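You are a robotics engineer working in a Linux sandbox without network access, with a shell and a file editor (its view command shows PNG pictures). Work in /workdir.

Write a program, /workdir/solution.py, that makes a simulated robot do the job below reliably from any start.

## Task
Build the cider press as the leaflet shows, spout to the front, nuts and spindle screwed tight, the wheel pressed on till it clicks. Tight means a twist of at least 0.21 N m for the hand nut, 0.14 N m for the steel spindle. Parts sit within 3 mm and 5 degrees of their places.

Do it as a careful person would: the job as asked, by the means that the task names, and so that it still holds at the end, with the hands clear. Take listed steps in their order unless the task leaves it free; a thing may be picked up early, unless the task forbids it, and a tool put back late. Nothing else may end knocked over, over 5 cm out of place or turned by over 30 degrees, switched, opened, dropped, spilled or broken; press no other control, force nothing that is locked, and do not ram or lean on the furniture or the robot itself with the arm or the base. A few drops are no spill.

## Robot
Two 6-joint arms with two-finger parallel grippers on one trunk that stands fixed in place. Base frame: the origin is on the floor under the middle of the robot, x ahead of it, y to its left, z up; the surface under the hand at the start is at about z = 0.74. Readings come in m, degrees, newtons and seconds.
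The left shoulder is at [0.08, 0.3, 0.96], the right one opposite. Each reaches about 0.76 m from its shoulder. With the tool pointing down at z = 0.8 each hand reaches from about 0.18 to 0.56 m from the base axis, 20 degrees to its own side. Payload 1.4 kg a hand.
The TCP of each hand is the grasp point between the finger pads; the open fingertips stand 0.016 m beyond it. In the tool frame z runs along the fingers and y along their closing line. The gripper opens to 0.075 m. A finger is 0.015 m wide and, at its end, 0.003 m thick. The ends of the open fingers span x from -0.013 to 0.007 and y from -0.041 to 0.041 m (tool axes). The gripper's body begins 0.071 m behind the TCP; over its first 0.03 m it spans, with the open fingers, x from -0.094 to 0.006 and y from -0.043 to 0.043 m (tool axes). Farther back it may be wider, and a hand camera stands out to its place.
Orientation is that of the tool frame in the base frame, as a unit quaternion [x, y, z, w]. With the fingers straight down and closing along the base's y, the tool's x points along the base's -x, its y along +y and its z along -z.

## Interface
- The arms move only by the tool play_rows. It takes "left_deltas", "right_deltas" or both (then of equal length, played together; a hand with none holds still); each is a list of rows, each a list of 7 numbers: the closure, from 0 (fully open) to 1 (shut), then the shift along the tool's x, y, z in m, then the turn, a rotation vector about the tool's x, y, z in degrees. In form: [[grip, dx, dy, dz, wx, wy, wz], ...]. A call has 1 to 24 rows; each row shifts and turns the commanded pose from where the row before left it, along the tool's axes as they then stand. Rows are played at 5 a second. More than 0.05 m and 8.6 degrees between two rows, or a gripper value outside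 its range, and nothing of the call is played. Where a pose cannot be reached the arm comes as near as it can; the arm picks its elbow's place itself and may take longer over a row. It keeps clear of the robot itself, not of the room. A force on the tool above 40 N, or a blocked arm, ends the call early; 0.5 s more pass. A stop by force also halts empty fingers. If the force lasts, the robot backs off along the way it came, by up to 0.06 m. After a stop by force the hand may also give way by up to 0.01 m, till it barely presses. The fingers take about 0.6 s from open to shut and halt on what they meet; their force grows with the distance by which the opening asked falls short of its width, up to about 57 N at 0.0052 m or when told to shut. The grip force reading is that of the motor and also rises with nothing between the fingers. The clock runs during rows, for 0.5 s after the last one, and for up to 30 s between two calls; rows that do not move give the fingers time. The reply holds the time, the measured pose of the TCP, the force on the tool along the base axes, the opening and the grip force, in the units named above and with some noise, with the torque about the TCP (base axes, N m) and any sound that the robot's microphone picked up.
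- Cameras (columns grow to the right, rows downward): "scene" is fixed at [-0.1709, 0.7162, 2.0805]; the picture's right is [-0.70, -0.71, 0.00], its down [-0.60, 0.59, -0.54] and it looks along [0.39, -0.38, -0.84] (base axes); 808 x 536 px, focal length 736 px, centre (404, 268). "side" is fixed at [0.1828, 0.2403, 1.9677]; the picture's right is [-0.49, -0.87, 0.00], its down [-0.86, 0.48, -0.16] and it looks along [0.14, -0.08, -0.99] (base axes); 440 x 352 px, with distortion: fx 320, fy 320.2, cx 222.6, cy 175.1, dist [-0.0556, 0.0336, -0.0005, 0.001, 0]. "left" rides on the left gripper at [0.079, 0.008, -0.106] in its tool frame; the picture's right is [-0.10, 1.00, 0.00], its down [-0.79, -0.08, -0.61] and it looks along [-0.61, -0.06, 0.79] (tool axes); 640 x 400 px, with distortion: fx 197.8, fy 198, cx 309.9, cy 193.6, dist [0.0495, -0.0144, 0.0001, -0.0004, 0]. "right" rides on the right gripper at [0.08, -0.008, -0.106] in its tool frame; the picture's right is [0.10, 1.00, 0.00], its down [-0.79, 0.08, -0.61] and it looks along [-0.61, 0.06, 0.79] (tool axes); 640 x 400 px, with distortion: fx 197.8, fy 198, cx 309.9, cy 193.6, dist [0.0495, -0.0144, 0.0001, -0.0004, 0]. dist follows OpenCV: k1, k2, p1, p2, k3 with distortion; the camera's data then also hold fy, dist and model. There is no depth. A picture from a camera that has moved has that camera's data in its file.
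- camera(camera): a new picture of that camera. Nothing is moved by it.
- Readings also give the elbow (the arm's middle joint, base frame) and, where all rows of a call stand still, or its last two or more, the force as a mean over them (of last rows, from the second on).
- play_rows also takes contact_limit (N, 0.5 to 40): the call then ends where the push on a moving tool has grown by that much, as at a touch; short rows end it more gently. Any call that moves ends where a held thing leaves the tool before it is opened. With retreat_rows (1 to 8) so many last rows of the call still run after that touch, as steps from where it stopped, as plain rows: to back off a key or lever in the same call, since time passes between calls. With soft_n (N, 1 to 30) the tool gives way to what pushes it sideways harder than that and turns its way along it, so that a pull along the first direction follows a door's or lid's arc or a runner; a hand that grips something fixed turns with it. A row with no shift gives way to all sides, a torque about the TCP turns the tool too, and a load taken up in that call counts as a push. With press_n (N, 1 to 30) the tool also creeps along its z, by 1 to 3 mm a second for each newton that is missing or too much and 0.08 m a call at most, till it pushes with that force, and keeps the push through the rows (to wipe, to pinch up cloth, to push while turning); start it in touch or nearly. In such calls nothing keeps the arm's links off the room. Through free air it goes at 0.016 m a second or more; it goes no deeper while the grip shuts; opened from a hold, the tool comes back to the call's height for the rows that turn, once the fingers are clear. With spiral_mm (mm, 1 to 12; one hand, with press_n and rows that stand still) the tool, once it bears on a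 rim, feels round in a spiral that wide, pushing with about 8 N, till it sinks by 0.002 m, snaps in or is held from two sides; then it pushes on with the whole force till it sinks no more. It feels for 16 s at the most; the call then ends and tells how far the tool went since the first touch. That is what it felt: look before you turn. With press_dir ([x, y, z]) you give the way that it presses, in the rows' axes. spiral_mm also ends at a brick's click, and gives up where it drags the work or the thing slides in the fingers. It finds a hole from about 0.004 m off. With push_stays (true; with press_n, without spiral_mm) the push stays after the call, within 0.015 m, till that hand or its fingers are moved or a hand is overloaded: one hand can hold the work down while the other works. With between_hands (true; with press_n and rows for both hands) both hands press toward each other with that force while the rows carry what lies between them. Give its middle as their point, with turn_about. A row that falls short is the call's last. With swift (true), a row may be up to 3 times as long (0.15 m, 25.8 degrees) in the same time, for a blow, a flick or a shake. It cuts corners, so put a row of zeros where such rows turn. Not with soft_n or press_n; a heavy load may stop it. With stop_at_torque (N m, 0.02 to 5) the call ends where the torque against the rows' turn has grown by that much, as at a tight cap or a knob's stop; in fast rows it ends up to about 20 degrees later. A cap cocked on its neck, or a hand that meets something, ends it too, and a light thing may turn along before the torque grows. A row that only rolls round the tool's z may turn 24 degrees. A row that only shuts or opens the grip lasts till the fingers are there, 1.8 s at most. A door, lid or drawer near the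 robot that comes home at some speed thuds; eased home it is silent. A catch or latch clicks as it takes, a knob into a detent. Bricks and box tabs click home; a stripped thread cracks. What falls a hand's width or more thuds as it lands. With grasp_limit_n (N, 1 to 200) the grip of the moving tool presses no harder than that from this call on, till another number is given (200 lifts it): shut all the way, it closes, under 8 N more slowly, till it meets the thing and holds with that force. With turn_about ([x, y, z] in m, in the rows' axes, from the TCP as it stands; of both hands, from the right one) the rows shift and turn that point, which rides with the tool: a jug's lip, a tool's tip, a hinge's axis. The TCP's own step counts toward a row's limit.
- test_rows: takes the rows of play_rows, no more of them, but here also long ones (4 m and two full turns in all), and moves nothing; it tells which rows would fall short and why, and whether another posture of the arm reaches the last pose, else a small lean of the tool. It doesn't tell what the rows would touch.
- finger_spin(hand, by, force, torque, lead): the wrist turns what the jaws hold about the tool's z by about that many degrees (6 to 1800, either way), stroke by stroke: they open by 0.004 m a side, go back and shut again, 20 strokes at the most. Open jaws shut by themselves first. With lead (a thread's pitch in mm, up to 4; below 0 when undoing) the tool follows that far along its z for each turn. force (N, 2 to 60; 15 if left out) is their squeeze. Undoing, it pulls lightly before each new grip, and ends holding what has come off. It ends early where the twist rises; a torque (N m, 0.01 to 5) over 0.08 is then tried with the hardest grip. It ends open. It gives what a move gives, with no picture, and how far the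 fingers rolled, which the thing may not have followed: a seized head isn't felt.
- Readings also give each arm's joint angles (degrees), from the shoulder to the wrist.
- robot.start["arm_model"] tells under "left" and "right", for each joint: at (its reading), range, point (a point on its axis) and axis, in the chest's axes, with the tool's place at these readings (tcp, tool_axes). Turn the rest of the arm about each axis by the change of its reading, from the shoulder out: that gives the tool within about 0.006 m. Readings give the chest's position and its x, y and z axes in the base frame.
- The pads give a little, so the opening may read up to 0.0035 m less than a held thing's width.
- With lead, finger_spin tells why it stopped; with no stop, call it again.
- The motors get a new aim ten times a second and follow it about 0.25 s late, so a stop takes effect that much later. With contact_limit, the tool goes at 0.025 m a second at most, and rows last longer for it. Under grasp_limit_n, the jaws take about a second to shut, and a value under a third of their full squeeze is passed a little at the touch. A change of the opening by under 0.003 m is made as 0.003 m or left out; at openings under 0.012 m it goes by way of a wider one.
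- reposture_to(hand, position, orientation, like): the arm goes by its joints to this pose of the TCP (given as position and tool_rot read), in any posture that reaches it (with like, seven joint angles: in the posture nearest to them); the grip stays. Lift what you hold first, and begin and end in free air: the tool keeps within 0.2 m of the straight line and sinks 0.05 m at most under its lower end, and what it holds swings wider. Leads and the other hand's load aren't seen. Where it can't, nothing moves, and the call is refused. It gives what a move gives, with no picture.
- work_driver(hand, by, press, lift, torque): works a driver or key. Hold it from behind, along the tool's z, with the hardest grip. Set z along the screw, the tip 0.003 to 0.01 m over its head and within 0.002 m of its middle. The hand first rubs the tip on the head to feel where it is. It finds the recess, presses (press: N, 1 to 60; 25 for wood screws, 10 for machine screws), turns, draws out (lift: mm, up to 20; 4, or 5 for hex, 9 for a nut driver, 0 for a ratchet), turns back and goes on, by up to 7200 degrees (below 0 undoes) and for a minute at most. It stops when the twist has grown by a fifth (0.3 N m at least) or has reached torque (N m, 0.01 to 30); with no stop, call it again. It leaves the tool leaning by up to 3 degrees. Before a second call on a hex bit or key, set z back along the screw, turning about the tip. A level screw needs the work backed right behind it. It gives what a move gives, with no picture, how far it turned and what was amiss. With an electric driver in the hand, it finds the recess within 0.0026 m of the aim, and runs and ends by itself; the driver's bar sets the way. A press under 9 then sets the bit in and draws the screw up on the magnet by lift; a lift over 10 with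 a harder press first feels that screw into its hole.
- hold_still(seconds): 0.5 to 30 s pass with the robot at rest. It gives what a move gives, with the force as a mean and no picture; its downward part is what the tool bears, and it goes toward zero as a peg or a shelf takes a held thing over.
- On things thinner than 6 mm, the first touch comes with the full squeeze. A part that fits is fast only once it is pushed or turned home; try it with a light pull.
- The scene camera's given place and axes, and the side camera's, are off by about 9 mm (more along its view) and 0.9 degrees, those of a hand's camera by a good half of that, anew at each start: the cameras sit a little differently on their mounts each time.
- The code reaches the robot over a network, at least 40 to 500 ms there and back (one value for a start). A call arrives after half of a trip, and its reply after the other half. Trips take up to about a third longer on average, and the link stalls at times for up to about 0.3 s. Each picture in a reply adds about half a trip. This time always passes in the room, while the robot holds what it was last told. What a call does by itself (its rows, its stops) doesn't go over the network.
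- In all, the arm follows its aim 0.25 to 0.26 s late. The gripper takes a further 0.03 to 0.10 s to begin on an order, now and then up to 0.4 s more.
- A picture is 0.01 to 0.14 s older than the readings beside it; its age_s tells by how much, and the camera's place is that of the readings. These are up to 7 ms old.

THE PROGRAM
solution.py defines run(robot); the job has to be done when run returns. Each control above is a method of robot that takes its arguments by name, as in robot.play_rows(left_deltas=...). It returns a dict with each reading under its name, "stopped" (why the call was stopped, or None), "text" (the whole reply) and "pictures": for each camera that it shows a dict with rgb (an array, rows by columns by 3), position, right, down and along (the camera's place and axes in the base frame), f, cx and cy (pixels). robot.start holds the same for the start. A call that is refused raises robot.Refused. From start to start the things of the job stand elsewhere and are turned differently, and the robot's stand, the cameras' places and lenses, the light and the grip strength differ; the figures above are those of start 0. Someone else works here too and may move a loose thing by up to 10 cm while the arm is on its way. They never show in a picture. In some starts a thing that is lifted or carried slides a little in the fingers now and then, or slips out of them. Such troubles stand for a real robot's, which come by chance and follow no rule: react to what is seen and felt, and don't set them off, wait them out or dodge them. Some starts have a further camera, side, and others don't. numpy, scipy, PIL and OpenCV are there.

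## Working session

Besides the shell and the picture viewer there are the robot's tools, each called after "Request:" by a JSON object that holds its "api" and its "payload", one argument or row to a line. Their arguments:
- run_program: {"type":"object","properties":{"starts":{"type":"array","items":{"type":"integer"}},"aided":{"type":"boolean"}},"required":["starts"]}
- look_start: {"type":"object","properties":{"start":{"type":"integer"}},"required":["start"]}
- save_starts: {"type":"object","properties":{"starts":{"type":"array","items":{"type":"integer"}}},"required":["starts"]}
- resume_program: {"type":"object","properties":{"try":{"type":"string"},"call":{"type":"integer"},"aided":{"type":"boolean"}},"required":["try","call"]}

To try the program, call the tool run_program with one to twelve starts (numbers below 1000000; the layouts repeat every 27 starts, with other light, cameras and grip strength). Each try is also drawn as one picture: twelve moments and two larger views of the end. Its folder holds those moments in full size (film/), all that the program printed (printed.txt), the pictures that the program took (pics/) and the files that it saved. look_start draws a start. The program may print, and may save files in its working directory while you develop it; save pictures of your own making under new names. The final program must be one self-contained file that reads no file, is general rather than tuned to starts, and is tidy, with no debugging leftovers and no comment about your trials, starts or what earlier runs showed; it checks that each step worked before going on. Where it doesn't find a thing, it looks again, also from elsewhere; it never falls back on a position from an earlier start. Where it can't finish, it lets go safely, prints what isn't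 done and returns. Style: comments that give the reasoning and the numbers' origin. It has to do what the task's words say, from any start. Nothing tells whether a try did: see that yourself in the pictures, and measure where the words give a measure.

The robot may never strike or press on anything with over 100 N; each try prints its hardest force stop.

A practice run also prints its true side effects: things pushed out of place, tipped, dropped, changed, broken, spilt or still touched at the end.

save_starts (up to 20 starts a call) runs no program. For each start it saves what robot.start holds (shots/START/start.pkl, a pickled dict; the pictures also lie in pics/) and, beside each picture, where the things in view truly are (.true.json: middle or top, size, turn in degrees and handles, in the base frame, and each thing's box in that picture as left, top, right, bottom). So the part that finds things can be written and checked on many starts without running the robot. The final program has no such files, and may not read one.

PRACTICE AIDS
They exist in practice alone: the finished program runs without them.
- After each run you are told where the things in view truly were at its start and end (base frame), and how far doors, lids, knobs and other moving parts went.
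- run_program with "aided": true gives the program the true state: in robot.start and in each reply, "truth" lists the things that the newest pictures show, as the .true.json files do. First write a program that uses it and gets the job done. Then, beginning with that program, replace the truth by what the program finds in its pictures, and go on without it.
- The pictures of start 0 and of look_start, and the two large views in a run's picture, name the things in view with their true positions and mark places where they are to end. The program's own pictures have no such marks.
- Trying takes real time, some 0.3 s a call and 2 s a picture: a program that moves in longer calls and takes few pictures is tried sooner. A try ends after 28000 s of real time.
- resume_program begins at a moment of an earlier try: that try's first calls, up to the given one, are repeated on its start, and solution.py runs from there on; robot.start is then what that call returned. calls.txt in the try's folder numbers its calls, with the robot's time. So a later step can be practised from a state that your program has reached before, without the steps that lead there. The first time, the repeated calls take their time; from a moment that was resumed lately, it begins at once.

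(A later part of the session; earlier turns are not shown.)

```bash
cd /workdir/dev; cat devrun.py; cat t64.py; echo ------; cat t66.py; echo -----; cat full.py; cat src/30_parts.py
```

```text
"""Development harness: counts calls, saves states for offline replay and for resume_program."""
import sys,time,pickle,copyreg,os,glob,traceback
sys.path.insert(0,'/workdir');sys.path.insert(0,'/workdir/dev')
import numpy as np,cv2
np.set_printoptions(precision=2,suppress=True,linewidth=200)
import sol
from sol import *
Thing.on=None
def wrap(angle,period=360.0): return (angle+period/2)%period-period/2
KINDS={k.name:k for k in vars(sol).values() if isinstance(k,Kind)}
def kind_named(n): return KINDS[n]
copyreg.pickle(Kind,lambda k:(kind_named,(k.name,)))
_si=Shape.__init__
Shape.__init__=lambda s,solids:_si(s,[(c if c.ndim==3 else c.reshape(2,-1,3),a,b) for c,a,b in solids])
copyreg.pickle(Shape,lambda s:(Shape,(s.solids,)))
class Proxy:
    def __init__(s,robot): s.robot=robot;s.n=0;s.start=robot.start;s.Refused=robot.Refused;s.truth={};s.t=0;s.wait=0;s.last=None
    def __getattr__(s,name):
        if name.startswith('__'): raise AttributeError(name)
        def call(**kw):
            t=time.time();s.n+=1;r=getattr(s.robot,name)(**kw);s.wait+=time.time()-t;s.t=r.get('t',s.t)
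            if name=='camera': s.last=r
            if r.get('heard') or r.get('stopped'): print('!! call',s.n,name,'heard',r.get('heard'),'stopped',r.get('stopped'))
            return r
        return call
    def __reduce__(s): return (int,(s.n,))
def save(obj,name):
    with open(name,'wb') as f: pickle.dump(obj,f)
def strip(arm_list):
    for a in arm_list: a.reply={k:v for k,v in a.reply.items() if k!='pictures'}
VERBOSE=[1]
_absorb=World.absorb
def absorb(self,shot,*a,**k):
    rb=shot.arm.robot
    if isinstance(rb,Proxy):
        if not hasattr(shot,'n'): shot.n=rb.n;shot.truth=(rb.last or {}).get('truth')
        strip(self.arms);os.makedirs('st',exist_ok=True);rgb=shot.picture.rgb;shot.picture.rgb=None
        if not os.path.exists('st/%04d.pkl'%shot.n): save((self,shot),'st/%04d.pkl'%shot.n)
        shot.picture.rgb=rgb
    t=time.process_time();cam=shot.arm.camera(shot.joints);r=_absorb(self,shot,*a,**k)
    if VERBOSE[0]:
        d=to_step(inverse(cam)@shot.picture.pose)
        print('  #%s %s cam %.1fmm %.2f° (%.1fs)'%(getattr(shot,'n','?'),shot.arm.hand[0],size(d[:3])*1e3,size(d[3:]),time.process_time()-t),' '.join('%s%s%d/%d'%(x.kind.name[:3],'*' if x.holder else '',x.match*100,x.points) for x in self.things if x.points>7 and (VERBOSE[0]>1 or x.holder or not x.confirmed() or x.kind is BASE)))
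    return r
World.absorb=absorb
_shot=Shot.__init__
def shot_init(self,arm,other):
    _shot(self,arm,other)
    if isinstance(arm.robot,Proxy): self.n=arm.robot.n;self.truth=(arm.robot.last or {}).get('truth')
Shot.__init__=shot_init
def rundir(run): return sorted(glob.glob(f'/workdir/runs/{run}')or glob.glob(f'/workdir/runs/{run}*'))[-1] if not run.startswith('/') else run
def picfile(run,n):
    run=rundir(run)
    fs=sorted((f for f in glob.glob(f'{run}/pics/*.png') if not os.path.basename(f).startswith('000')),key=lambda f:int(os.path.basename(f).split('_')[0]))
    cs=[int(l.split()[0]) for l in open(f'{run}/calls.txt') if l.split()[-1]=='camera']
    st=[int(os.path.basename(f)[:4]) for f in sorted(glob.glob(f'{run}/st/*.pkl'))]
    if n not in cs or st[-1]!=cs[-1]: cs=st
    return fs[cs.index(n)-len(cs)]
def load(run,n):
    """(world, shot) as they were before picture n was absorbed"""
    run=rundir(run)
    w,s=pickle.load(open(f'{run}/st/%04d.pkl'%n,'rb'))
    w.rng=getattr(w,'rng',np.random.default_rng(0));upgrade(w)
    s.picture.rgb=cv2.imread(picfile(run,n))[...,::-1].copy();s.picture.gains=np.ones(3,np.float32)
    return w,s
def draw(w,shot,scale=2,crop=None,extra=(),gamma=.8):
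    pic=shot.picture;scene=w.scene()+list(extra);n=len(scene);scene+=shot.aim()
    rgb=pic.rgb*pic.gains;im=np.clip((rgb[...,::-1]/np.percentile(rgb,90))**gamma*220,0,255).astype(np.uint8);im=cv2.resize(im,None,fx=scale,fy=scale,interpolation=cv2.INTER_CUBIC)
    for k in range(n+1):
        e=Edges(pic,scene,k)
        for (u,v),su in zip((e.pixels+.5)*scale-.5,e.sure):
            cv2.circle(im,(int(round(u*8)),int(round(v*8))),5,(0,255,0) if su else (255,255,0),-1,cv2.LINE_AA,3)
    if crop is not None: im=im[int(crop[1]*scale):int(crop[3]*scale),int(crop[0]*scale):int(crop[2]*scale)]
    return im
def show(run,ns,scale=1.5,crop=(60,0,580,260),cols=2,fit=True,out='/workdir/tmp/a.png'):
    from montage import montage
    ims=[]
    for n in ns:
        w,s=load(run,n)
        if fit: w.absorb(s)
        ims.append(draw(w,s,scale,crop))
    cv2.imwrite(out,montage(ims,cols,labels=ns))
import json
def offline_shot(f,arm,other=None):
    d=json.load(open(f[:-4]+'.json'));d['rgb']=cv2.imread(f)[...,::-1]
    s=Shot.__new__(Shot);s.arm=arm;s.picture=Picture(d);s.joints=joints_for(arm.hand,s.picture.pose@inverse(arm.mount));s.width=75;s.other=[] if other is None else other.outline()
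    return s
# ---- snapshots for resume_program, and traces
GRIPS={id(g):(k.name,i) for k in KINDS.values() for i,g in enumerate(k.grips)}
def grip_named(k,i): return KINDS[k].grips[min(i,len(KINDS[k].grips)-1)]
copyreg.pickle(Grip,lambda g:(grip_named,GRIPS[id(g)]))
def snap(b,name):
    rb=b.arms[0].robot;strip(b.arms);os.makedirs('snap',exist_ok=True);save(b,'snap/%s.pkl'%name);print('== snap',name,'call',rb.n,'t',rb.t)
def restore(rb,run,name):
    b=pickle.load(open(rundir(run)+'/snap/%s.pkl'%name,'rb'));rb.n=b.arms[0].robot
    for a in b.arms: a.robot=rb
    upgrade(b.world)
    return b
def upgrade(w):
    for a in w.arms:
        if a.drag.shape[1]==4: a.drag,a.drag_cov=USUAL_DRAG.copy(),DRAG_SPREAD[:,:,None]**2*np.eye(6)
    if len(w.arms[0].errors)==30:
        for a in w.arms:
            a.errors=np.r_[a.errors,np.zeros(6)];w.slots[a]=np.r_[w.slots[a],w.play_slots[a]]
            m=joints_for(a.hand,a.read);a.joints=m-PLAY*np.tanh((a.command-m)/.12)
def mm(step): return '[%s | %s]'%(' '.join('%.1f'%v for v in step[:3]*1e3),' '.join('%.1f'%v for v in step[3:]))
def force(arm):
    r=arm.reply;return np.array(r.get(arm.hand+'_mean force',r[arm.hand+'_force']))
def rel(thing,seat): return to_step(inverse(shift(*seat.pose()[:3,3]))@thing.place()@inverse(moved(seat.pose(),-seat.pose()[:3,3])))
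def tell(tag,thing,seat,arm=None):
    arm=arm or thing.holder;print('   ',tag,arm.robot.n,mm(rel(thing,seat)) if seat else '','F',force(arm).round(1),'w%.1f'%(arm.width*1e3),'m%d/%d'%(thing.match*100,thing.points) if thing else '',arm.reply.get('heard',''),arm.reply.get('stopped') or '',flush=True)
def truth(b,name):
    rb=b.arms[0].robot;return [(np.round(np.array(t['centre'])*1e3).astype(int).tolist(),t.get('yaw')) for t in (rb.last or {}).get('truth',[]) if name in t['name']] or [None]
FOLLOW=[]
_follow=Arm.follow
def follow(self,stops,*a,**k):
    if not isinstance(self.robot,Proxy): return _follow(self,stops,*a,**k)
    j0=self.joints.copy();m0=joints_for(self.hand,self.read);g=np.array(stops[-1]);lead={w:self.aim(g,w)-g+w*k.get('urge',0) for w in (1,-1)};last=g-(np.array(stops[-2]) if len(stops)>1 else j0)
    try: return _follow(self,stops,*a,**k)
    finally:
        FOLLOW.append(dict(n=self.robot.n,hand=self.hand,j0=j0,m0=m0,goal=np.array(stops[-1]),j1=self.joints.copy(),m1=joints_for(self.hand,self.read),lead=lead,a=a,k=k,stops=len(stops),last=last,held=self.held and self.held.kind.name,F=force(self)))
        if len(FOLLOW)%10==0: save(FOLLOW,'follow.pkl')
Arm.follow=follow
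Bench.report=lambda b,tag,th,seat,arm=None:tell(tag,th,seat,arm)
if not hasattr(sys.modules['__main__'],'Refused'): sys.modules['__main__'].Refused=type('Refused',(Exception,),{})
from heap import *
VERBOSE[0]=0
run='048_start380'

q=np.load("../tmp/q380.npy")
class D: pass
b=restore(D(),run,'t0488');th=[t for t in b.world.things if t.lost][0];b.world.put(th,q,ASKEW);seat=b.next_seat()
Bench.report=lambda b,tag,*a:print(tag)
sites=[b.site_of(th,seat,a) for a in b.arms]
for s in sites:
    grips,holds=holds_of(STAVE);print(s.arm.hand,np.isfinite(s.cost).sum(),s.cost.min(),[(k,round(s.cost[grips==g].min(),1)) for k,g in enumerate(STAVE.grips)])
gives=[seat.site(a,b.world.scene([th])) for a in b.arms]
for s,g in zip(sites,gives): print((s.cost+g.cost).min(),g.cost.min())
takes=[s for s in sites if np.isfinite(s.cost.min())];gives=[g for g in gives if np.isfinite(g.cost.min())]
print(b.by_hand(th,takes,gives)[0],b.by_stopover(th,takes,gives)[0])
------
from heap import *
VERBOSE[0]=0
class D: pass
b=restore(D(),'049_start380','t0484');th=[t for t in b.world.all_of(STAVE) if not t.seated][0];seat=b.next_seat()
print(th.pose.round(2),th.middle()*1e3);q=np.load('../tmp/q380.npy');print(apply(q,STAVE.shape.middle)*1e3)
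G=[(x,z,gap,past) for x in (14,17) for z in (3,6,94,97) for gap,past in ((4,4),(3,3))]
K=Kind('s',stave_solids(),2,mass=.025,rise=32,grips=[Grip((x,0,z),ACROSS_Y,10,gap,past=past) for x,z,gap,past in G])
last=b.seats[8].thing
for pose,wo in ((th.pose,[th]),(th.pose,[th,last]),(q,[th])):
  print()
  for a in b.arms:
    s=Site(a,K,pose,K.rise,b.world.scene(wo));grips,holds=holds_of(K)
    print(a.hand,[(G[k],round(float(s.cost[grips==g].min()),1)) for k,g in enumerate(K.grips) if np.isfinite(s.cost[grips==g].min())])
-----
"""Dev harness round the whole job: snapshots after every seat, truth beside the estimates."""
from devrun import *
NAMES={'pan':'juice pan','ring':'slotted ring','stave':'oak stave','hoop':'top hoop','ram':'wooden ram','beam':'cross beam','nut':'hand nut','spindle':'steel spindle'}
def near_truth(b,thing):
    rb=b.arms[0].robot;T=[t for t in (rb.last or {}).get('truth',[]) if t['name']==NAMES.get(thing.kind.name)]
    if not T: return None
    t=min(T,key=lambda t:size(np.array(t['centre'])-thing.middle()));return np.round(np.array(t['centre'])*1e3).astype(int).tolist(),t.get('yaw')
_fit=Builder.fit
def fit(b,seat):
    rb=b.arms[0].robot;k=b.seats.index(seat);print('-- fit',k,seat.kind.name,'call',rb.n,'t',rb.t,flush=True)
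    _fit(b,seat)
    print('++ done',k,seat.kind.name,'fails',seat.failures,'at',mm(to_step(inverse(b.base.pose)@seat.thing.pose)),'truth',near_truth(b,seat.thing));snap(b,'s%02d'%k)
Builder.fit=fit
_recover=Builder.recover
def recover(b):
    snap(b,'t%04d'%b.arms[0].robot.n);_recover(b)
Builder.recover=recover
_take=Handler.take
def take(b,thing,site,hold):
    grips,holds=holds_of(thing.kind);print('    take',thing.kind.name,site.arm.hand,'grip',hold//240,'tilt %.0f'%lean_of(thing.place()@holds[hold]@turn_x(180)),'at',thing.middle().round(3),near_truth(b,thing));_take(b,thing,site,hold)
Handler.take=take
EARLY=(PAN,RING,STAVE,HOOP,RAM);LIMIT=[8500,9999];T0=time.time()
_next=Builder.next_seat
def next_seat(b):
    seat=_next(b)
    if seat and sys._getframe(1).f_code.co_name=='build':
        if time.time()-T0>LIMIT[0]: raise RuntimeError('dev time limit')
        if time.time()-T0>LIMIT[1] and seat.kind in EARLY and not any(a.held for a in b.arms) and sys._getframe(1).f_locals.get('troubled'): raise RuntimeError('dev skip')
    return seat
Builder.next_seat=next_seat
def go_on(b,rb,f=None):
    t=time.time()
    try:
        if f: f(b)
        if not b.seats:
            b.survey();b.seats=b.plan()
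            print('survey',' '.join('%s%s'%(x.kind.name,'?'*bool(x.lost))+str((x.middle()[:2]*1e3).round().astype(int)) for x in b.world.things if x.kind is not STAVE));snap(b,'survey')
        try: b.build();print('BUILT')
        except Exception:
            raise
            traceback.print_exc(file=sys.stdout);print('SKIP to the beam from',b.seats.index(_next(b)),[(k,s.failures) for k,s in enumerate(b.seats) if s.failures])
            b.leave();b.seats=[s for s in b.seats if s.done or s.kind not in EARLY]
            for x in b.world.things:
                if x.kind in EARLY: x.lost=False;x.misses=-999
            Builder.look_for_strays=lambda b:[b.find(x) for x in b.world.things if x.lost and x.holder is None and x.kind not in EARLY]
            b.build();print('LATE BUILT')
    except Exception: traceback.print_exc(file=sys.stdout)
    try: b.leave()
    except Exception: traceback.print_exc(file=sys.stdout)
    print('RESULT done',sum(s.done for s in getattr(b,'seats',[])),'failures',[(k,s.kind.name,s.failures) for k,s in enumerate(getattr(b,'seats',[])) if s.failures],'time %.0f wait %.0f robot %.0f calls %d'%(time.time()-t,rb.wait,rb.t,rb.n))
def logged(do):
    """all prints go to log.txt; only troubles and the result are printed"""
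    import resource
    with open('log.txt','w',buffering=1) as f,contextlib.redirect_stdout(f): do()
    L=open('log.txt').read().splitlines();out=[]
    for l in L:
        if l.startswith(('While','!!','RESULT','BUILT','Given','LATE','SKIP')) or 'Error' in l:
            l=l.replace('While fitting the ','').replace('stopped None','').replace('play_rows ','')[:110]
            if not out or out[-1]!=l: out.append(l)
    print(' | '.join(out[:5]+['...']+out[-3:] if len(out)>9 else out),'rss',resource.getrusage(0).ru_maxrss//1024)
def whole(robot):
    rb=Proxy(robot);logged(lambda:go_on(Builder(rb),rb))
def resume(robot,run,name,f=None):
    rb=Proxy(robot);b=restore(rb,run,name);b.world.rng=b.rng;logged(lambda:go_on(b,rb,f))
# --------------------------------------------------------------------------------------
# The parts.  Sizes are in mm, fitted to the parts' edges in close pictures.  A part's frame
# lies in the middle of its underside, with z up as it sits in the press.
# --------------------------------------------------------------------------------------


class Grip:
    """Two opposite faces to hold a part by: their middle, the closing line (its y), width and free gap.

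    The fingertips reach `past` that middle.  A grip `in_passing` only serves to hand the part on.
    """

    def __init__(self, middle, axes, width, gap=7, cost=0.0, past=7.5, in_passing=False):
        self.pose, self.depth = shift(*np.array(middle) * MM) @ axes, (FINGER[0, 0] - past) * MM
        self.width, self.opening, self.cost, self.in_passing = width * MM, (width + 2 * gap) * MM, cost, in_passing


class Kind:
    """What is known of a kind of part.

    `turns` is how many times in a full turn it looks alike.  `rests` are the poses in which it lies on
    the table at first, the usual one foremost, and `falls` those in which it may land.  `mass` is in kg, weighed in the hand.
    """

    def __init__(self, name, solids, turns, grips=(), rests=(np.eye(4),), falls=(), mass=0.0, rise=25):
        self.name, self.shape, self.turns, self.grips, self.mass = name, Shape(solids), turns, grips, mass
        self.rise = rise * MM
        self.alike = turn_z(np.arange(turns) * 360 / turns)
        self.rests, self.falls = ([moved(pose, -UP * apply(pose, self.shape.corners)[:, 2].min()) for pose in poses]
                                  for poses in (rests, falls))


ROUND = 24
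PLATE, PLATE_TOP, ROD_Y, SHOULDER_Z, ROD_TOP = (112, 148), 22, 122, 165.5, 204.8
PAN_FLOOR, BOSS_TOP, SLOT_FLOOR, RING_TOP, STAVE_TOP, RAM_TOP, BEAM_TOP = 3.6, 12, 4, 20, 100, 115.6, 22
ACROSS_X, ACROSS_Y, ACROSS_Z = turn_z(90), np.eye(4), turn_x(90)


def base_solids():
    solids = board(*PLATE, PLATE_TOP, 2)
    for side in (1, -1):
        solids += rod(8, PLATE_TOP, SHOULDER_Z, STEEL, shift(0, side * ROD_Y))
        solids += turned([(3.6, SHOULDER_Z), (3.6, ROD_TOP - 1.4), (2.4, ROD_TOP)], STEEL, shift(0, side * ROD_Y), 12)
        solids += turned([(5, PLATE_TOP), (5, 34.7), (2.9, 38.1)], BLACK, shift(-104.5, side * 19.5), 12)
        for x in (73, -73):
            solids += turned([(7, PLATE_TOP), (7, 25.7), (4.2, 31)], BLACK, shift(x, side * 73), 12)
    return solids


def ring_solids():
    inner, slot_in, slot_out, outer = 50.5, 54.8, 66, 70.4
    solids = []
    for low, high, top in ((inner, slot_in, RING_TOP), (slot_in, slot_out, SLOT_FLOOR), (slot_out, outer, RING_TOP)):
        solids += wall([(low, high, 0), (low, high, top)], BLACK)
    end = np.array([[slot_in, 20.3], [slot_out, 20.3], polygon(8, slot_out)[0]])
    between = np.vstack([end, (end[1::-1] * [1, -1]) @ turn_z(45)[:2, :2].T])
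    return solids + [solid(between, SLOT_FLOOR, RING_TOP, BLACK, turn_z(45 * k))[0] for k in range(8)]


def stave_solids(at=np.eye(4)):
    levels = ((17.5, 2.5, 0), (20, 5, 2.5), (20, 5, 93.5), (20, 3.5, STAVE_TOP))
    return stack([(oblong(-x, x, -y, y), z) for x, y, z in levels], WOOD, at)


def rack_with(slots, turns):
    return Kind("rack of staves", RACK.shape.solids + [stave_solids(slot)[0] for slot in slots], turns)


def beam_solids():
    solids = solid(oblong(-138, 138, -16, 16), 0, BEAM_TOP, RED)
    for x, radius in ((-ROD_Y, 4), (0, 5.9), (ROD_Y, 4)):
        solids += rod(radius, -0.05, BEAM_TOP + 0.05, BLACK, shift(x), 12)
    return solids


def wheel_solids():
    solids = hoop(35, 44, 9, RED, 24) + turned([(13, 0), (13, 22.6), (12.3, 23.3)], RED)
    return solids + [solid(oblong(10, 36, -3.8, 3.8), 1, 7.2, RED, turn_z(60 * k))[0] for k in range(6)]


BASE = Kind("base", base_solids(), 1)
RACK = Kind("rack", solid(oblong(-112, 112, -46, 46), 0, 29.5, WOOD), 2)
CUP = Kind("cup", rod(28.2, 0, 7, WOOD) + rod(14, 7, 49, WOOD) + rod(8, 48.5, 49.1, HIDDEN), ROUND)
BOWL = Kind("bowl", hoop(92.3, 94.8, 23, STEEL, 48) + rod(92.7, 0, PAN_FLOOR, STEEL, sides=24)
            + stack([(polygon(8, r), z) for r, z in ((49.6, PAN_FLOOR), (49.6, 8), (47.3, BOSS_TOP))], STEEL), 8)
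SPOUT = Kind("spout", [solid(oblong(-127.7, -94, *across), *upward, STEEL)[0] for across, upward in
                       (((-12.8, 12.8), (0, 3)), ((-12.8, -10.3), (3, 13)), ((10.3, 12.8), (3, 13)))], 1,
             [Grip((-122, 0, 7), ACROSS_Y, 25.6, 5, past=6)])
PAN = Kind("pan", BOWL.shape.solids + SPOUT.shape.solids, 1, mass=0.24,
           grips=[Grip(apply(turn_z(a), (93.6, 0, 16)), turn_z(a + 90), 2.2, 8) for a in range(-150, 151, 15)])
# In the pan the ring is held higher up, where the inner finger stays over the pan's boss.
RING = Kind("ring", ring_solids(), 8, falls=[turn_x(180)], mass=0.12,
            grips=[Grip((60.4, 0, 16), ACROSS_X, 20, 5), Grip((60.4, 0, 18), ACROSS_X, 20, 5, cost=3, past=4.5)])
# A stave that goes in beside others is held so high up that the fingers pass over them.  One that has fallen
# among other things may offer no more than a corner.
STAVE = Kind("stave", stave_solids(), 2, rests=[turn_x(90)], mass=0.025, rise=32,
             grips=[Grip((0, 0, z), ACROSS_Y, 10, cost=cost) for z, cost in ((86, 0), (93, 0.8), (55, 1))]
             + [Grip((0, 0, 88), ACROSS_X, 40, 3.5, cost=1), Grip((0, 0, 55), ACROSS_X, 40, 3.5, cost=2),
                Grip((0, 0, 96), ACROSS_X, 40, 3, cost=2, past=4.5), Grip((0, 0, 99), ACROSS_X, 40, 3, cost=3.5, past=3.5)]
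             + [Grip((17, 0, z), ACROSS_Y, 10, 3.5, cost=8, past=4, in_passing=True) for z in (3, 97)])
RACK_SLOTS = [shift(x, y, 8) for x in (-81, -27, 27, 81) for y in (-25, 25)]
FULL_RACK = rack_with(RACK_SLOTS, 2)
HOOP = Kind("hoop", wall([(50.4, 71.6, 0), (50.4, 71.6, 15.8), (52.1, 69.9, 17.5)], RED), 8,
            [Grip((61, 0, 12), ACROSS_X, 21.2)], mass=0.12)
RAM = Kind("ram", rod(48.5, 0, 14.8, WOOD, sides=32) + rod(14, 14.8, 107.5, WOOD) + rod(14.2, 107.5, RAM_TOP, STEEL), ROUND,
           [Grip((0, 0, 102), ACROSS_Y, 28, 8)], falls=[turn_y(108.8)], mass=0.12)
BEAM = Kind("beam", beam_solids(), 2, falls=[turn_x(90)], mass=0.39,
            grips=[Grip((x, 0, 12.5), ACROSS_Y, 32, cost=abs(x) / 50) for x in (0, -30, 30)]
            + [Grip((x, 0, 11), ACROSS_Z, 22, 5, cost=abs(x) / 50) for x in (-18, 18, -45, 45)])
NUT = Kind("nut", rod(9.3, 0, 5.8, BLACK) + solid(polygon(8, 14.8), 5.8, 18.4, BLACK), 8,
           [Grip((0, 0, 13.5), ACROSS_X, 29.6, 8)], falls=[turn_y(90), turn_y(180)], mass=0.025)
SPINDLE = Kind("spindle", turned([(4.3, 0), (5.7, 1.5), (5.7, 50)], STEEL, sides=12) + solid(polygon(6, 13), 50, 64.5, STEEL)
               + rod(4.2, 64.5, 78.3, STEEL, sides=12), 6,
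               [Grip((0, 0, 57), ACROSS_X, 26, 9), Grip((0, 0, 57), ACROSS_Y, 30, 6, cost=0.5)]
               + [Grip((0, 0, 40), turn_z(a), 11.4, 5, cost=1.0, past=4.5) for a in (0, 15, 30, 45)],
               turn_y(np.array([-81, -56])), mass=0.11)
WHEEL = Kind("wheel", wheel_solids(), 6, falls=[turn_y(156), turn_y(180)], mass=0.13,
             grips=[Grip((0, 0, 19), turn_z(a), 26) for a in (0, 15, 30, 45)]
             + [Grip(apply(turn_z(30), (39.5, 0, 7)), turn_z(120), 9, 4, cost=1, past=4, in_passing=True)])
```

```bash
cd /workdir/dev; cat src/50_arm.py; cat src/20_robot.py; ls ../runs | tail -30
```

```text
# --------------------------------------------------------------------------------------
# An arm: where it truly is, and how to get it somewhere in spite of its soft, sticky joints.
# --------------------------------------------------------------------------------------

# Each joint pulls like a spring toward its command, in N m a degree (measured against a fixed rod).
STIFFNESS = np.radians([80.0, 80, 80, 10, 10, 10])
# A reading leads its link by up to so many degrees, on the side of the motor's torque (readings against the
# motion seen in pictures).  It shows only in the first joint, which bears no weight.
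PLAY = np.array([0.14, 0, 0, 0, 0, 0])
# By how many degrees a command has to lead each joint (measured in free moves), and how much that may differ:
# a sag, its growth for each N m of weight, the friction against the way of the move, and its growth.  The
# last two are a further sag and friction that hold only near the present posture.
USUAL_DRAG = np.pad([(0, 0, 0.6, 0), (0, -0.02, 0.35, 0.12), (0.1, -0.02, 0.38, 0.11),
                     (0, -0.08, 0.62, 0.35), (0, 0, 0.9, 0.4), (0, 0, 0.94, 0.4)], ((0, 0), (0, 2)))
DRAG_SPREAD = np.array([(0.08, 0, 0.15, 0, 0.08, 0.07), (0.2, 0.03, 0.15, 0.025, 0.17, 0.12), (0.2, 0.04, 0.15, 0.03, 0.17, 0.1)]
                       + [(0.15, 0.15, 0.2, 0.15, 0.17, 0.1)] * 3)

# What the readings do not know, each with six numbers, and how large it is to be expected: the joints'
# zeros, their bending in degrees a N m, the place of the shoulder, the camera's seat on the hand, a small
# rest that wanders with the posture, and what each joint's last move has left of its play.
ZEROS, BENDING, STAND, MOUNT, WANDER, LOOSE = (slice(k, k + 6) for k in range(0, 36, 6))
USUAL_ERRORS = np.r_[np.zeros(6), 0.06, 0.03, 0.03, 0.15, 0.15, 0.1, np.zeros(24)]
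ERROR_SPREAD = np.r_[np.full(6, 2.0), 0.001, 0.05, 0.05, 0.2, 0.2, 0.15, 0.009, 0.009, 0.009, 0.7, 0.7, 0.01,
                     0.0032, 0.0032, 0.0065, 0.6, 0.6, 0.6, 0.0006, 0.0006, 0.0006, 0.14, 0.14, 0.14,
                     0.07, 0.03, 0.03, 0.08, 0.1, 0.08]


class Trouble(Exception):
    """A step did not go as planned; the text says what was seen."""


class NoWay(Trouble):
    """No move was found that does a step, which trying again will hardly change."""


class BadHold(Trouble):
    """A part is held in a way in which it does not get to its place."""


def droop(hand, joints, mass, middle):
    """How far a command has to stand off the tool to bear a mass with its middle at this point."""
    links = frames(hand, joints)
    wound = frames(hand, joints + joint_torques(links, middle, 9.81 * mass * UP) / STIFFNESS)
    return size((wound[-1] - links[-1])[..., :3, 3])


class Arm:
    def __init__(self, robot, hand):
        self.robot, self.hand = robot, hand
        self.errors = USUAL_ERRORS.copy()
        self.drag, self.drag_cov = USUAL_DRAG.copy(), DRAG_SPREAD[:, :, None] ** 2 * np.eye(6)
        self.held, self.grip, self.opening, self.sounds = None, None, WIDEST, ""
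        self.command = np.zeros(6)
        # Till the table has been looked over, the hand stays above the rods, the tallest things on it.
        self.floor = TABLE_Z + ROD_TOP * MM
        self.note(robot.start)
        self.mount = inverse(self.read) @ Picture(robot.start["pictures"][hand]).pose
        self.command = self.joints = joints_for(hand, self.read)

    # ---- Where the arm is.

    def note(self, reply):
        self.read = pose_of(Rotation.from_quat(reply[self.hand + "_tool_rot"]), reply[self.hand + "_position"])
        motors = joints_for(self.hand, self.read)
        self.joints = motors - PLAY * np.tanh((self.command - motors) / 0.12)
        self.width, self.reply = reply[self.hand + "_width"], reply
        self.sounds += str(reply.get("heard", ""))

    def is_empty(self):
        """Whether the fingers have shut on nothing.  The pan's rim, the thinnest thing, still reads over a millimetre."""
        return self.width < 0.0005

    def cargo(self):
        """The held part's shape with its pose in the tool's axes, or None."""
        return self.held and (self.held.kind.shape, self.held.pose)

    def load(self, links):
        """Joint torques that carry the held part."""
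        if self.held is None:
            return 0.0
        middle = (links[-1] @ self.held.pose @ (*self.held.kind.shape.middle, 1))[..., :3]
        return joint_torques(links, middle, 9.81 * self.held.kind.mass * UP)

    def _bent(self, joints, errors):
        links = frames(self.hand, joints)
        return errors[..., ZEROS] + errors[..., LOOSE] + errors[..., BENDING] * (own_weight(links) - self.load(links))

    def _stand(self, errors):
        return shoulder(self.hand) @ from_step(errors[..., STAND]) @ inverse(shoulder(self.hand))

    def links(self, joints=None, errors=None):
        """True poses of the links and, last, of the tool."""
        joints, errors = self.joints if joints is None else joints, self.errors if errors is None else errors
        stand = self._stand(errors)
        links = [stand @ link for link in frames(self.hand, joints + self._bent(joints, errors))]
        return links[:-1] + [links[-1] @ from_step(errors[..., WANDER])]

    def tool(self, joints=None, errors=None):
        return self.links(joints, errors)[-1]

    def camera(self, joints=None, errors=None):
        errors = self.errors if errors is None else errors
        return self.tool(joints, errors) @ self.mount @ from_step(errors[..., MOUNT])

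    def joints_to(self, tool):
        """Readings at which the tool truly has this pose."""
        true = joints_for(self.hand, inverse(self._stand(self.errors)) @ tool @ inverse(from_step(self.errors[WANDER])))
        return true - self._bent(true - self.errors[ZEROS], self.errors)

    def outline(self, joints=None, width=None):
        """The arm as a scene, to keep clear of and to hide what lies behind it."""
        links = self.links(joints)
        blobs = [part for middle, radius in zip(balls_at(links) / MM, BALLS[:, 4])
                 for part in rod(radius, -radius, radius, HIDDEN, shift(*middle), sides=6)]
        return [(hand_shape(round((width or self.width) / MM)), links[-1]), (Shape(blobs), np.eye(4))]

    # ---- Moving.

    def pin(self, pose=None):
        """Make the command known.  Rows only add to it, and it is changed unreported where they fall short."""
        pose = frames(self.hand, self.command)[-1] if pose is None else pose
        try:
            reply = self.robot.reposture_to(hand=self.hand, position=pose[:3, 3].tolist(),
                                            orientation=Rotation.from_matrix(pose[:3, :3]).as_quat().tolist(),
                                            like=list(self.reply[self.hand + "_joint angles"]))
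        except self.robot.Refused:
            return
        self.command = joints_for(self.hand, pose)
        self.note(reply)

    def halt(self):
        """Stay where the arm has got to, and go on bearing what it holds."""
        self.pin(frames(self.hand, self.rest(self.joints))[-1])

    def play(self, commands, openings=None, **options):
        """Send joint commands as rows, split where they would pass the limits of a row."""
        rows = []
        for command, opening in zip(commands, openings or itertools.repeat(self.opening)):
            command = np.clip(command, np.maximum(LOW, [-180, -180, STRAIGHT + 3, -180, -180, -180]), HIGH)
            for count in itertools.count(1):
                poses = frames(self.hand, np.linspace(self.command, command, count + 1))[-1]
                steps = to_step(inverse(poses[:-1]) @ poses[1:])
                if size(steps[:, :3]).max() < 0.049 and size(steps[:, 3:]).max() < 8.5:
                    break
            rows += [[1 - opening / WIDEST, *step] for step in steps.tolist()]
            self.command, self.opening = command, opening
        for chunk in np.array_split(rows, -(-len(rows) // 24)):
            reply = self.robot.play_rows(**{self.hand + "_deltas": chunk.tolist()}, **options)
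            self.note(reply)
            if reply["stopped"]:
                self.halt()
                raise Trouble(f"the {self.hand} arm was stopped: {reply['stopped']}")

    def _drag_terms(self, joints, way):
        links = frames(self.hand, joints)
        weight = own_weight(links) - self.load(links)
        return np.stack(np.broadcast_arrays(1.0, weight, way, way * np.abs(weight), 1.0, way), -1)

    def aim(self, joints, way=0, press=0.0, along=-UP, at=(0, 0, PAD)):
        """Command that moves each joint the given way to these angles, or with way 0 holds it there.

        To press with some newtons at a point of the tool, each joint is wound up by its own share; else the wrist
        would just give way.
        """
        links = frames(self.hand, joints)
        point = (links[-1] @ (*at, 1))[..., :3]
        wound = self.load(links) + joint_torques(links, point, np.asarray(press)[..., None, None] * along)
        return joints + (self._drag_terms(joints, way) * self.drag).sum(-1) + wound / STIFFNESS

    def rest(self, joints, press=0.0):
        """Command to end a call with at these angles.

        The robot takes itself for blocked where that stands 0.045 m off the tool, so a heavy part is left partly to friction.
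        """
        links = frames(self.hand, joints)
        off = size((frames(self.hand, self.aim(joints, 0, press))[-1] - links[-1])[:3, 3])
        return self.aim(joints, -np.sign(self.load(links)) * np.clip((off - 0.037) / 0.02, 0, 0.7), press)

    def _leave_posture(self, degrees):
        kept = np.r_[np.ones(4), np.full(2, np.exp(-degrees / 40 - 0.03))]
        self.drag = self.drag * kept
        self.drag_cov = self.drag_cov * np.outer(kept, kept) + DRAG_SPREAD[:, :, None] ** 2 * np.diag(1 - kept ** 2)

    def _learn(self, way, short):
        """Correct the drag of the joints that went some way and fell short by this much; a Kalman step for each."""
        terms = self._drag_terms(self.joints, way) * np.abs(way)[:, None]
        tie = np.einsum("jab,jb->ja", self.drag_cov, terms)
        # With the elbow nearly straight the robot does not follow its rows joint by joint.
        scatter = 0.22 * (1 + (24 / max(self.joints[2] - STRAIGHT, 1)) ** 4)
        gain = tie / ((tie * terms).sum(1, keepdims=True) + scatter ** 2)
        self.drag = self.drag + gain * np.clip(short, -0.6, 0.6)[:, None]
        self.drag_cov = self.drag_cov - gain[:, :, None] * tie[:, None]

    def _rows_through(self, stops, pace):
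        """Joint angles for each row on the way through these postures, easing in and out."""
        stops = np.vstack([self.joints, stops])
        tools = frames(self.hand, stops)[-1]
        turns = np.abs(np.diff(stops, axis=0))
        length = np.maximum.reduce([size(np.diff(tools[:, :3, 3], axis=0)) / 0.04, turns[:, :3].max(1) / 5.5,
                                    size(to_step(inverse(tools[:-1]) @ tools[1:])[:, 3:]) / 7, turns.max(1) / 8])
        reached = np.r_[0, np.cumsum(length / pace + 1e-6)]
        count = int(reached[-1] + 1 + min(reached[-1], 1.5))
        speed = np.minimum(np.minimum(np.arange(count) + 1.5, count - np.arange(count)), 2.5)
        return np.stack([np.interp(np.cumsum(speed) / speed.sum() * reached[-1], reached, joint) for joint in stops.T], 1)

    def follow(self, stops, pace=1.0, free=True, opening=None, urge=0.0, press=0.0):
        """Go through these postures and rest at the last.  In free air, learn from what is missing there."""
        path, start = self._rows_through(stops, pace), self.joints
        change = np.diff(np.vstack([start, path]), axis=0)
        ways = np.sign(change) * (np.abs(change) > 0.004)
        self._leave_posture(np.abs(change).sum())
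        commands = self.aim(path, ways, press) + urge * ways
        self.opening = self.opening if opening is None else opening
        # The last command stands for two more rows, in which the arm catches up.
        rows = np.minimum(np.arange(len(path) + 2), len(path) - 1)
        for call in np.array_split(rows, 1 + len(rows) // 22):
            self.play([*commands[call], self.rest(path[call[-1]], press)])
        if free:
            # How far each joint went since it last turned round.
            run = np.abs(change * np.cumprod(ways[::-1] == ways[-1], 0)[::-1]).sum(0)
            went = (run > 1) | ((self.joints - start) * ways[-1] > 0.12) & (len(stops) == 1)
            self._learn(ways[-1] * went, path[-1] + urge * ways[-1] - self.joints)

    def line(self, tool, start=None):
        """Postures on a straight way of the tool to this pose."""
        start = self.tool() if start is None else start
        step = to_step(inverse(start) @ tool)
        count = 1 + int(size(step[:3]) / 0.012 + size(step[3:]) / 6)
        return self.joints_to(start @ from_step(step * np.linspace(0, 1, count + 1)[1:, None]))

    def slopes(self, point, joints=None):
        """How a degree of each joint shifts a point of the tool."""
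        links = self.links(joints)
        axes, places = joint_axes(links)
        return np.radians(np.cross(axes, apply(links[-1], point) - places)).T

    def raised(self, tool, point, height):
        """The tool's pose once the shoulder alone has lifted a point of it by this height."""
        joints = self.joints_to(tool)
        return self.tool(joints + height / self.slopes(point, joints)[2, 1] * (np.arange(6) == 1))

    def toward(self, tool, point, within, slack, lenience):
        """The posture that brings a point of the tool near enough to where this pose has it.

        Any joint that moves stops up to a quarter of a degree off, so as few as can be are moved.  The
        wrist stays where it is when it is near, and the large joints make up for it.  The shoulder stays
        if it would change the height by less than `slack`.  All these limits grow with `lenience`.
        """
        within, slack, near = within * lenience, slack * lenience, np.array([0, 0, 0, 0.7, 0.6, 0.5]) * min(lenience ** 3, 3)
        goal = self.joints_to(tool)
        slopes = self.slopes(point, goal)
        change = np.where(np.abs(goal - self.joints) < near, self.joints - goal, 0)
        change[:3] = -np.linalg.solve(slopes[:, :3], slopes @ change)
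        wanted = goal + change - self.joints
        # What a turn of the elbow does across the shoulder's arc; along it the shoulder makes up for it.
        along = slopes[:, 1] @ slopes[:, 2] / size(slopes[:, 1]) ** 2
        if abs(wanted[2]) * size(slopes[:, 2] - along * slopes[:, 1]) < within:
            wanted[1:3] = wanted[1] + along * wanted[2], 0
        wanted[:2] *= np.abs(wanted[:2]) * size(slopes.T[:2]) > (within, slack)
        return self.joints + wanted

    def settle(self, tool, within, point=(0, 0, 0), slack=None, tries=6, free=True, lenience=1.0):
        """Correct till a point of the tool is near enough.  Returns whether the arm had to move."""
        urge = np.zeros(6)
        for done in range(tries):
            start = self.joints
            goal = self.toward(tool, point, within, slack or within, lenience + 0.1 * done)
            if (goal == start).all():
                return done > 0
            self.follow([goal], free=free, urge=urge)
            # It takes more to break a joint loose than to keep it going.
            urge = (urge + 0.15) * (np.abs(self.joints - start) < np.minimum(0.4 * np.abs(goal - start), 0.12))
        return True

    def push(self, forces, joints=None):
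        """Press down by these forces, one for each row, and come to rest without any."""
        joints = self.joints if joints is None else joints
        self.play([*self.aim(np.tile(joints, (len(forces), 1)), 0, forces), self.rest(joints)])

    def set_fingers(self, opening, **options):
        """Open or shut at rest.  The last row gives the fingers time to arrive."""
        self.play([self.rest(self.joints)] * 3, [self.opening, opening, opening], **options)
# --------------------------------------------------------------------------------------
# The robot's build.  Link lengths and joint ranges are those of robot.start["arm_model"],
# with the joints' signs chosen alike for both arms.
# --------------------------------------------------------------------------------------

SIDE = {"left": 1, "right": -1}
LOW = np.array([-148.0, -88, 2, -88, -88, -118])
HIGH = np.array([148.0, 118, 175, 88, 88, 118])
UPPER_ARM, FOREARM = 0.264, np.hypot(0.06, 0.245)
STRAIGHT = np.degrees(np.arctan2(0.06, 0.245))
WRIST_TO_TOOL = shift(0.044, 0, 0.1663)
LINKS = ((np.eye(4), turn_z, 2), (shift(0.02), turn_y, 1), (shift(z=UPPER_ARM), turn_y, 1),
         (shift(-0.06, 0, 0.245), turn_y, 1), (shift(z=0.074), turn_x, 0), (np.eye(4), turn_z, 2))
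# The widest opening, and how far the middle of the pads lies beyond the TCP.
WIDEST, PAD = 0.075, 0.008


def shoulder(hand):
    return shift(0.06, 0.3 * SIDE[hand], 0.96)


def frames(hand, joints):
    """Poses of the six links and, last, of the tool."""
    found = [shoulder(hand)]
    for k, (link, turn, _) in enumerate(LINKS):
        found.append(found[-1] @ link @ turn(joints[..., k]))
    return found[1:] + [found[-1] @ WRIST_TO_TOOL]


def joints_for(hand, tool):
    """Joint angles with the elbow up; a pose out of reach gives an elbow beyond straight."""
    wrist = (inverse(shoulder(hand)) @ tool @ inverse(WRIST_TO_TOOL))[..., :3, 3]
    swing = np.degrees(np.arctan2(wrist[..., 1], wrist[..., 0]))
    axes = turn_z(-swing) @ tool
    pitch = np.arctan2(axes[..., 0, 2], axes[..., 2, 2]) % (2 * np.pi)
    out = np.hypot(wrist[..., 0], wrist[..., 1]) - 0.02 - 0.074 * np.sin(pitch)
    up = wrist[..., 2] - 0.074 * np.cos(pitch)
    bend = np.arccos(np.clip((out ** 2 + up ** 2 - UPPER_ARM ** 2 - FOREARM ** 2) / (2 * UPPER_ARM * FOREARM), -1, 1))
    lift = np.degrees(np.arctan2(out, up) - np.arctan2(FOREARM * np.sin(bend), UPPER_ARM + FOREARM * np.cos(bend)))
    elbow = np.degrees(bend) + STRAIGHT
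    return np.stack([swing, lift, elbow, np.degrees(pitch) - lift - elbow,
                     np.degrees(np.arcsin(np.clip(-axes[..., 1, 2], -1, 1))),
                     np.degrees(np.arctan2(axes[..., 1, 0], axes[..., 1, 1]))], -1)


def joint_axes(links):
    return (np.stack([pose[..., :3, axis] for pose, (_, _, axis) in zip(links, LINKS)], -2),
            np.stack([pose[..., :3, 3] for pose in links[:6]], -2))


def joint_torques(links, point, force, torque=(0, 0, 0)):
    """What a force at a point of the hand, and a torque on the hand, come to at each joint."""
    axes, places = joint_axes(links)
    return (axes * (np.cross(point[..., None, :] - places, force) + torque)).sum(-1)


def own_weight(links):
    """Rough torques of the arm's own weight; they only scale the bending that is calibrated."""
    total = 0
    for k, mass, middle in ((1, 1.24, (0, 0, 0.132)), (2, 0.85, (-0.054, 0, 0.12)), (3, 0.46, (-0.05, 0, 0.058)),
                            (4, 0.35, (0, 0, 0.004)), (5, 0.7, (0.005, 0, 0.08))):
        total = total + joint_torques(links, (links[k] @ (*middle, 1))[..., :3], -9.81 * mass * UP) * (np.arange(6) <= k)
    return total


def strain(joints):
    """Cost of a posture: small in the middle of the joints' ranges, infinite where there is no room to correct."""
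    room = np.minimum(joints - LOW, HIGH - joints)
    bend = joints[..., 2] - STRAIGHT
    cost = ((7 / np.maximum(room, 1)) ** 2).sum(-1) + (30 / np.maximum(bend, 1)) ** 3
    return np.where((room.min(-1) > 4) & (bend > 13), cost, np.inf)


# Sections of a finger in mm, from its outline in the hand cameras' pictures: z, the two ends in x, thickness.
FINGER = np.array([(15.5, -1.4, 2.9, 1.6), (12, -4.4, 7, 2.7), (-5.3, -17.8, 5, 7.1), (-33, -37.8, 5.4, 16.7),
                   (-47, -58, 6, 23), (-57, -92, 6, 26), (-70, -92, 6, 26)])

# Balls round the rest of the arm in mm: link (6 is the tool), middle, radius.
BALLS = np.array([(6, x, y, -84, 20) for x in (-10, -44, -78) for y in (-32, 0, 32)]
                 + [(6, -44, 0, z, 34) for z in (-115, -145, -175)]
                 + [(6, x, 0, -118, 9) for x in (0, 16, 32, 48, 64)] + [(6, 88, 0, -116, 21)]
                 + [(3, x, 0, z, 33) for x, z in ((-45, 74), (-50, 37), (0, 0))]
                 + [(2, -58, 0, z, 35) for z in (45, 85, 125, 165, 205)] + [(2, -15, 0, 0, 52)]
                 + [(1, 0, 0, z, 42) for z in (80, 130, 180, 220)])


def balls_at(links):
    poses = np.stack(np.broadcast_arrays(*links), -3)[..., BALLS[:, 0], :3, :]
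    return (poses[..., :3] @ (BALLS[:, 1:4, None] * MM))[..., 0] + poses[..., 3]


@functools.cache
def finger_points(width_mm):
    """Points on both fingers, each with the radius that covers the gaps between them."""
    points = []
    for z in (15.5, 12, 7, 1, -6, -14, -23, -33, -44, -56, -68):
        far, near, thick = (np.interp(-z, -FINGER[:, 0], FINGER[:, k]) for k in (1, 2, 3))
        for x in np.linspace(far, near, 2 + int((near - far) / (10 - 0.15 * z))):
            points += [(x, side * (width_mm / 2 + y), z, 0.05 * (16 - z)) for side in (1, -1) for y in (0, thick)]
    return np.array(points) * MM


@functools.cache
def hand_shape(width_mm):
    """The hand as its camera sees it.  The open fingers' ends have true edges; the rest only hides things."""
    solids = solid(oblong(-95, 8, -62, 62), -101, -52, HIDDEN)
    for side in (1, -1):
        at = shift(0, side * (width_mm / 2 - 0.6)) @ np.diag([1, side, 1, 1])
        for k, pair in enumerate(zip(FINGER[1:], FINGER)):
            plain = k < 3 and width_mm > 73
            grow = 0 if plain else 1.2
            low, high = (oblong(far - grow, near + grow, -grow / 2, thick + grow) for _, far, near, thick in pair)
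            solids += stack([(low, pair[0][0]), (high, pair[1][0] + grow * (k == 0))], BLACK if plain else HIDDEN, at)
    return Shape(solids)
045_start350
045_start361
046_start339
047_start349
048_start378
048_start380
048_start381
048_start383
048_start384
048_start387
048_start389
048_start391
048_start393
048_start398
048_start402
048_start404
049_start380
050_start380
051_start406
051_start409
051_start412
051_start413
051_start415
051_start417
051_start419
051_start421
051_start422
051_start423
051_start424
051_start426
```

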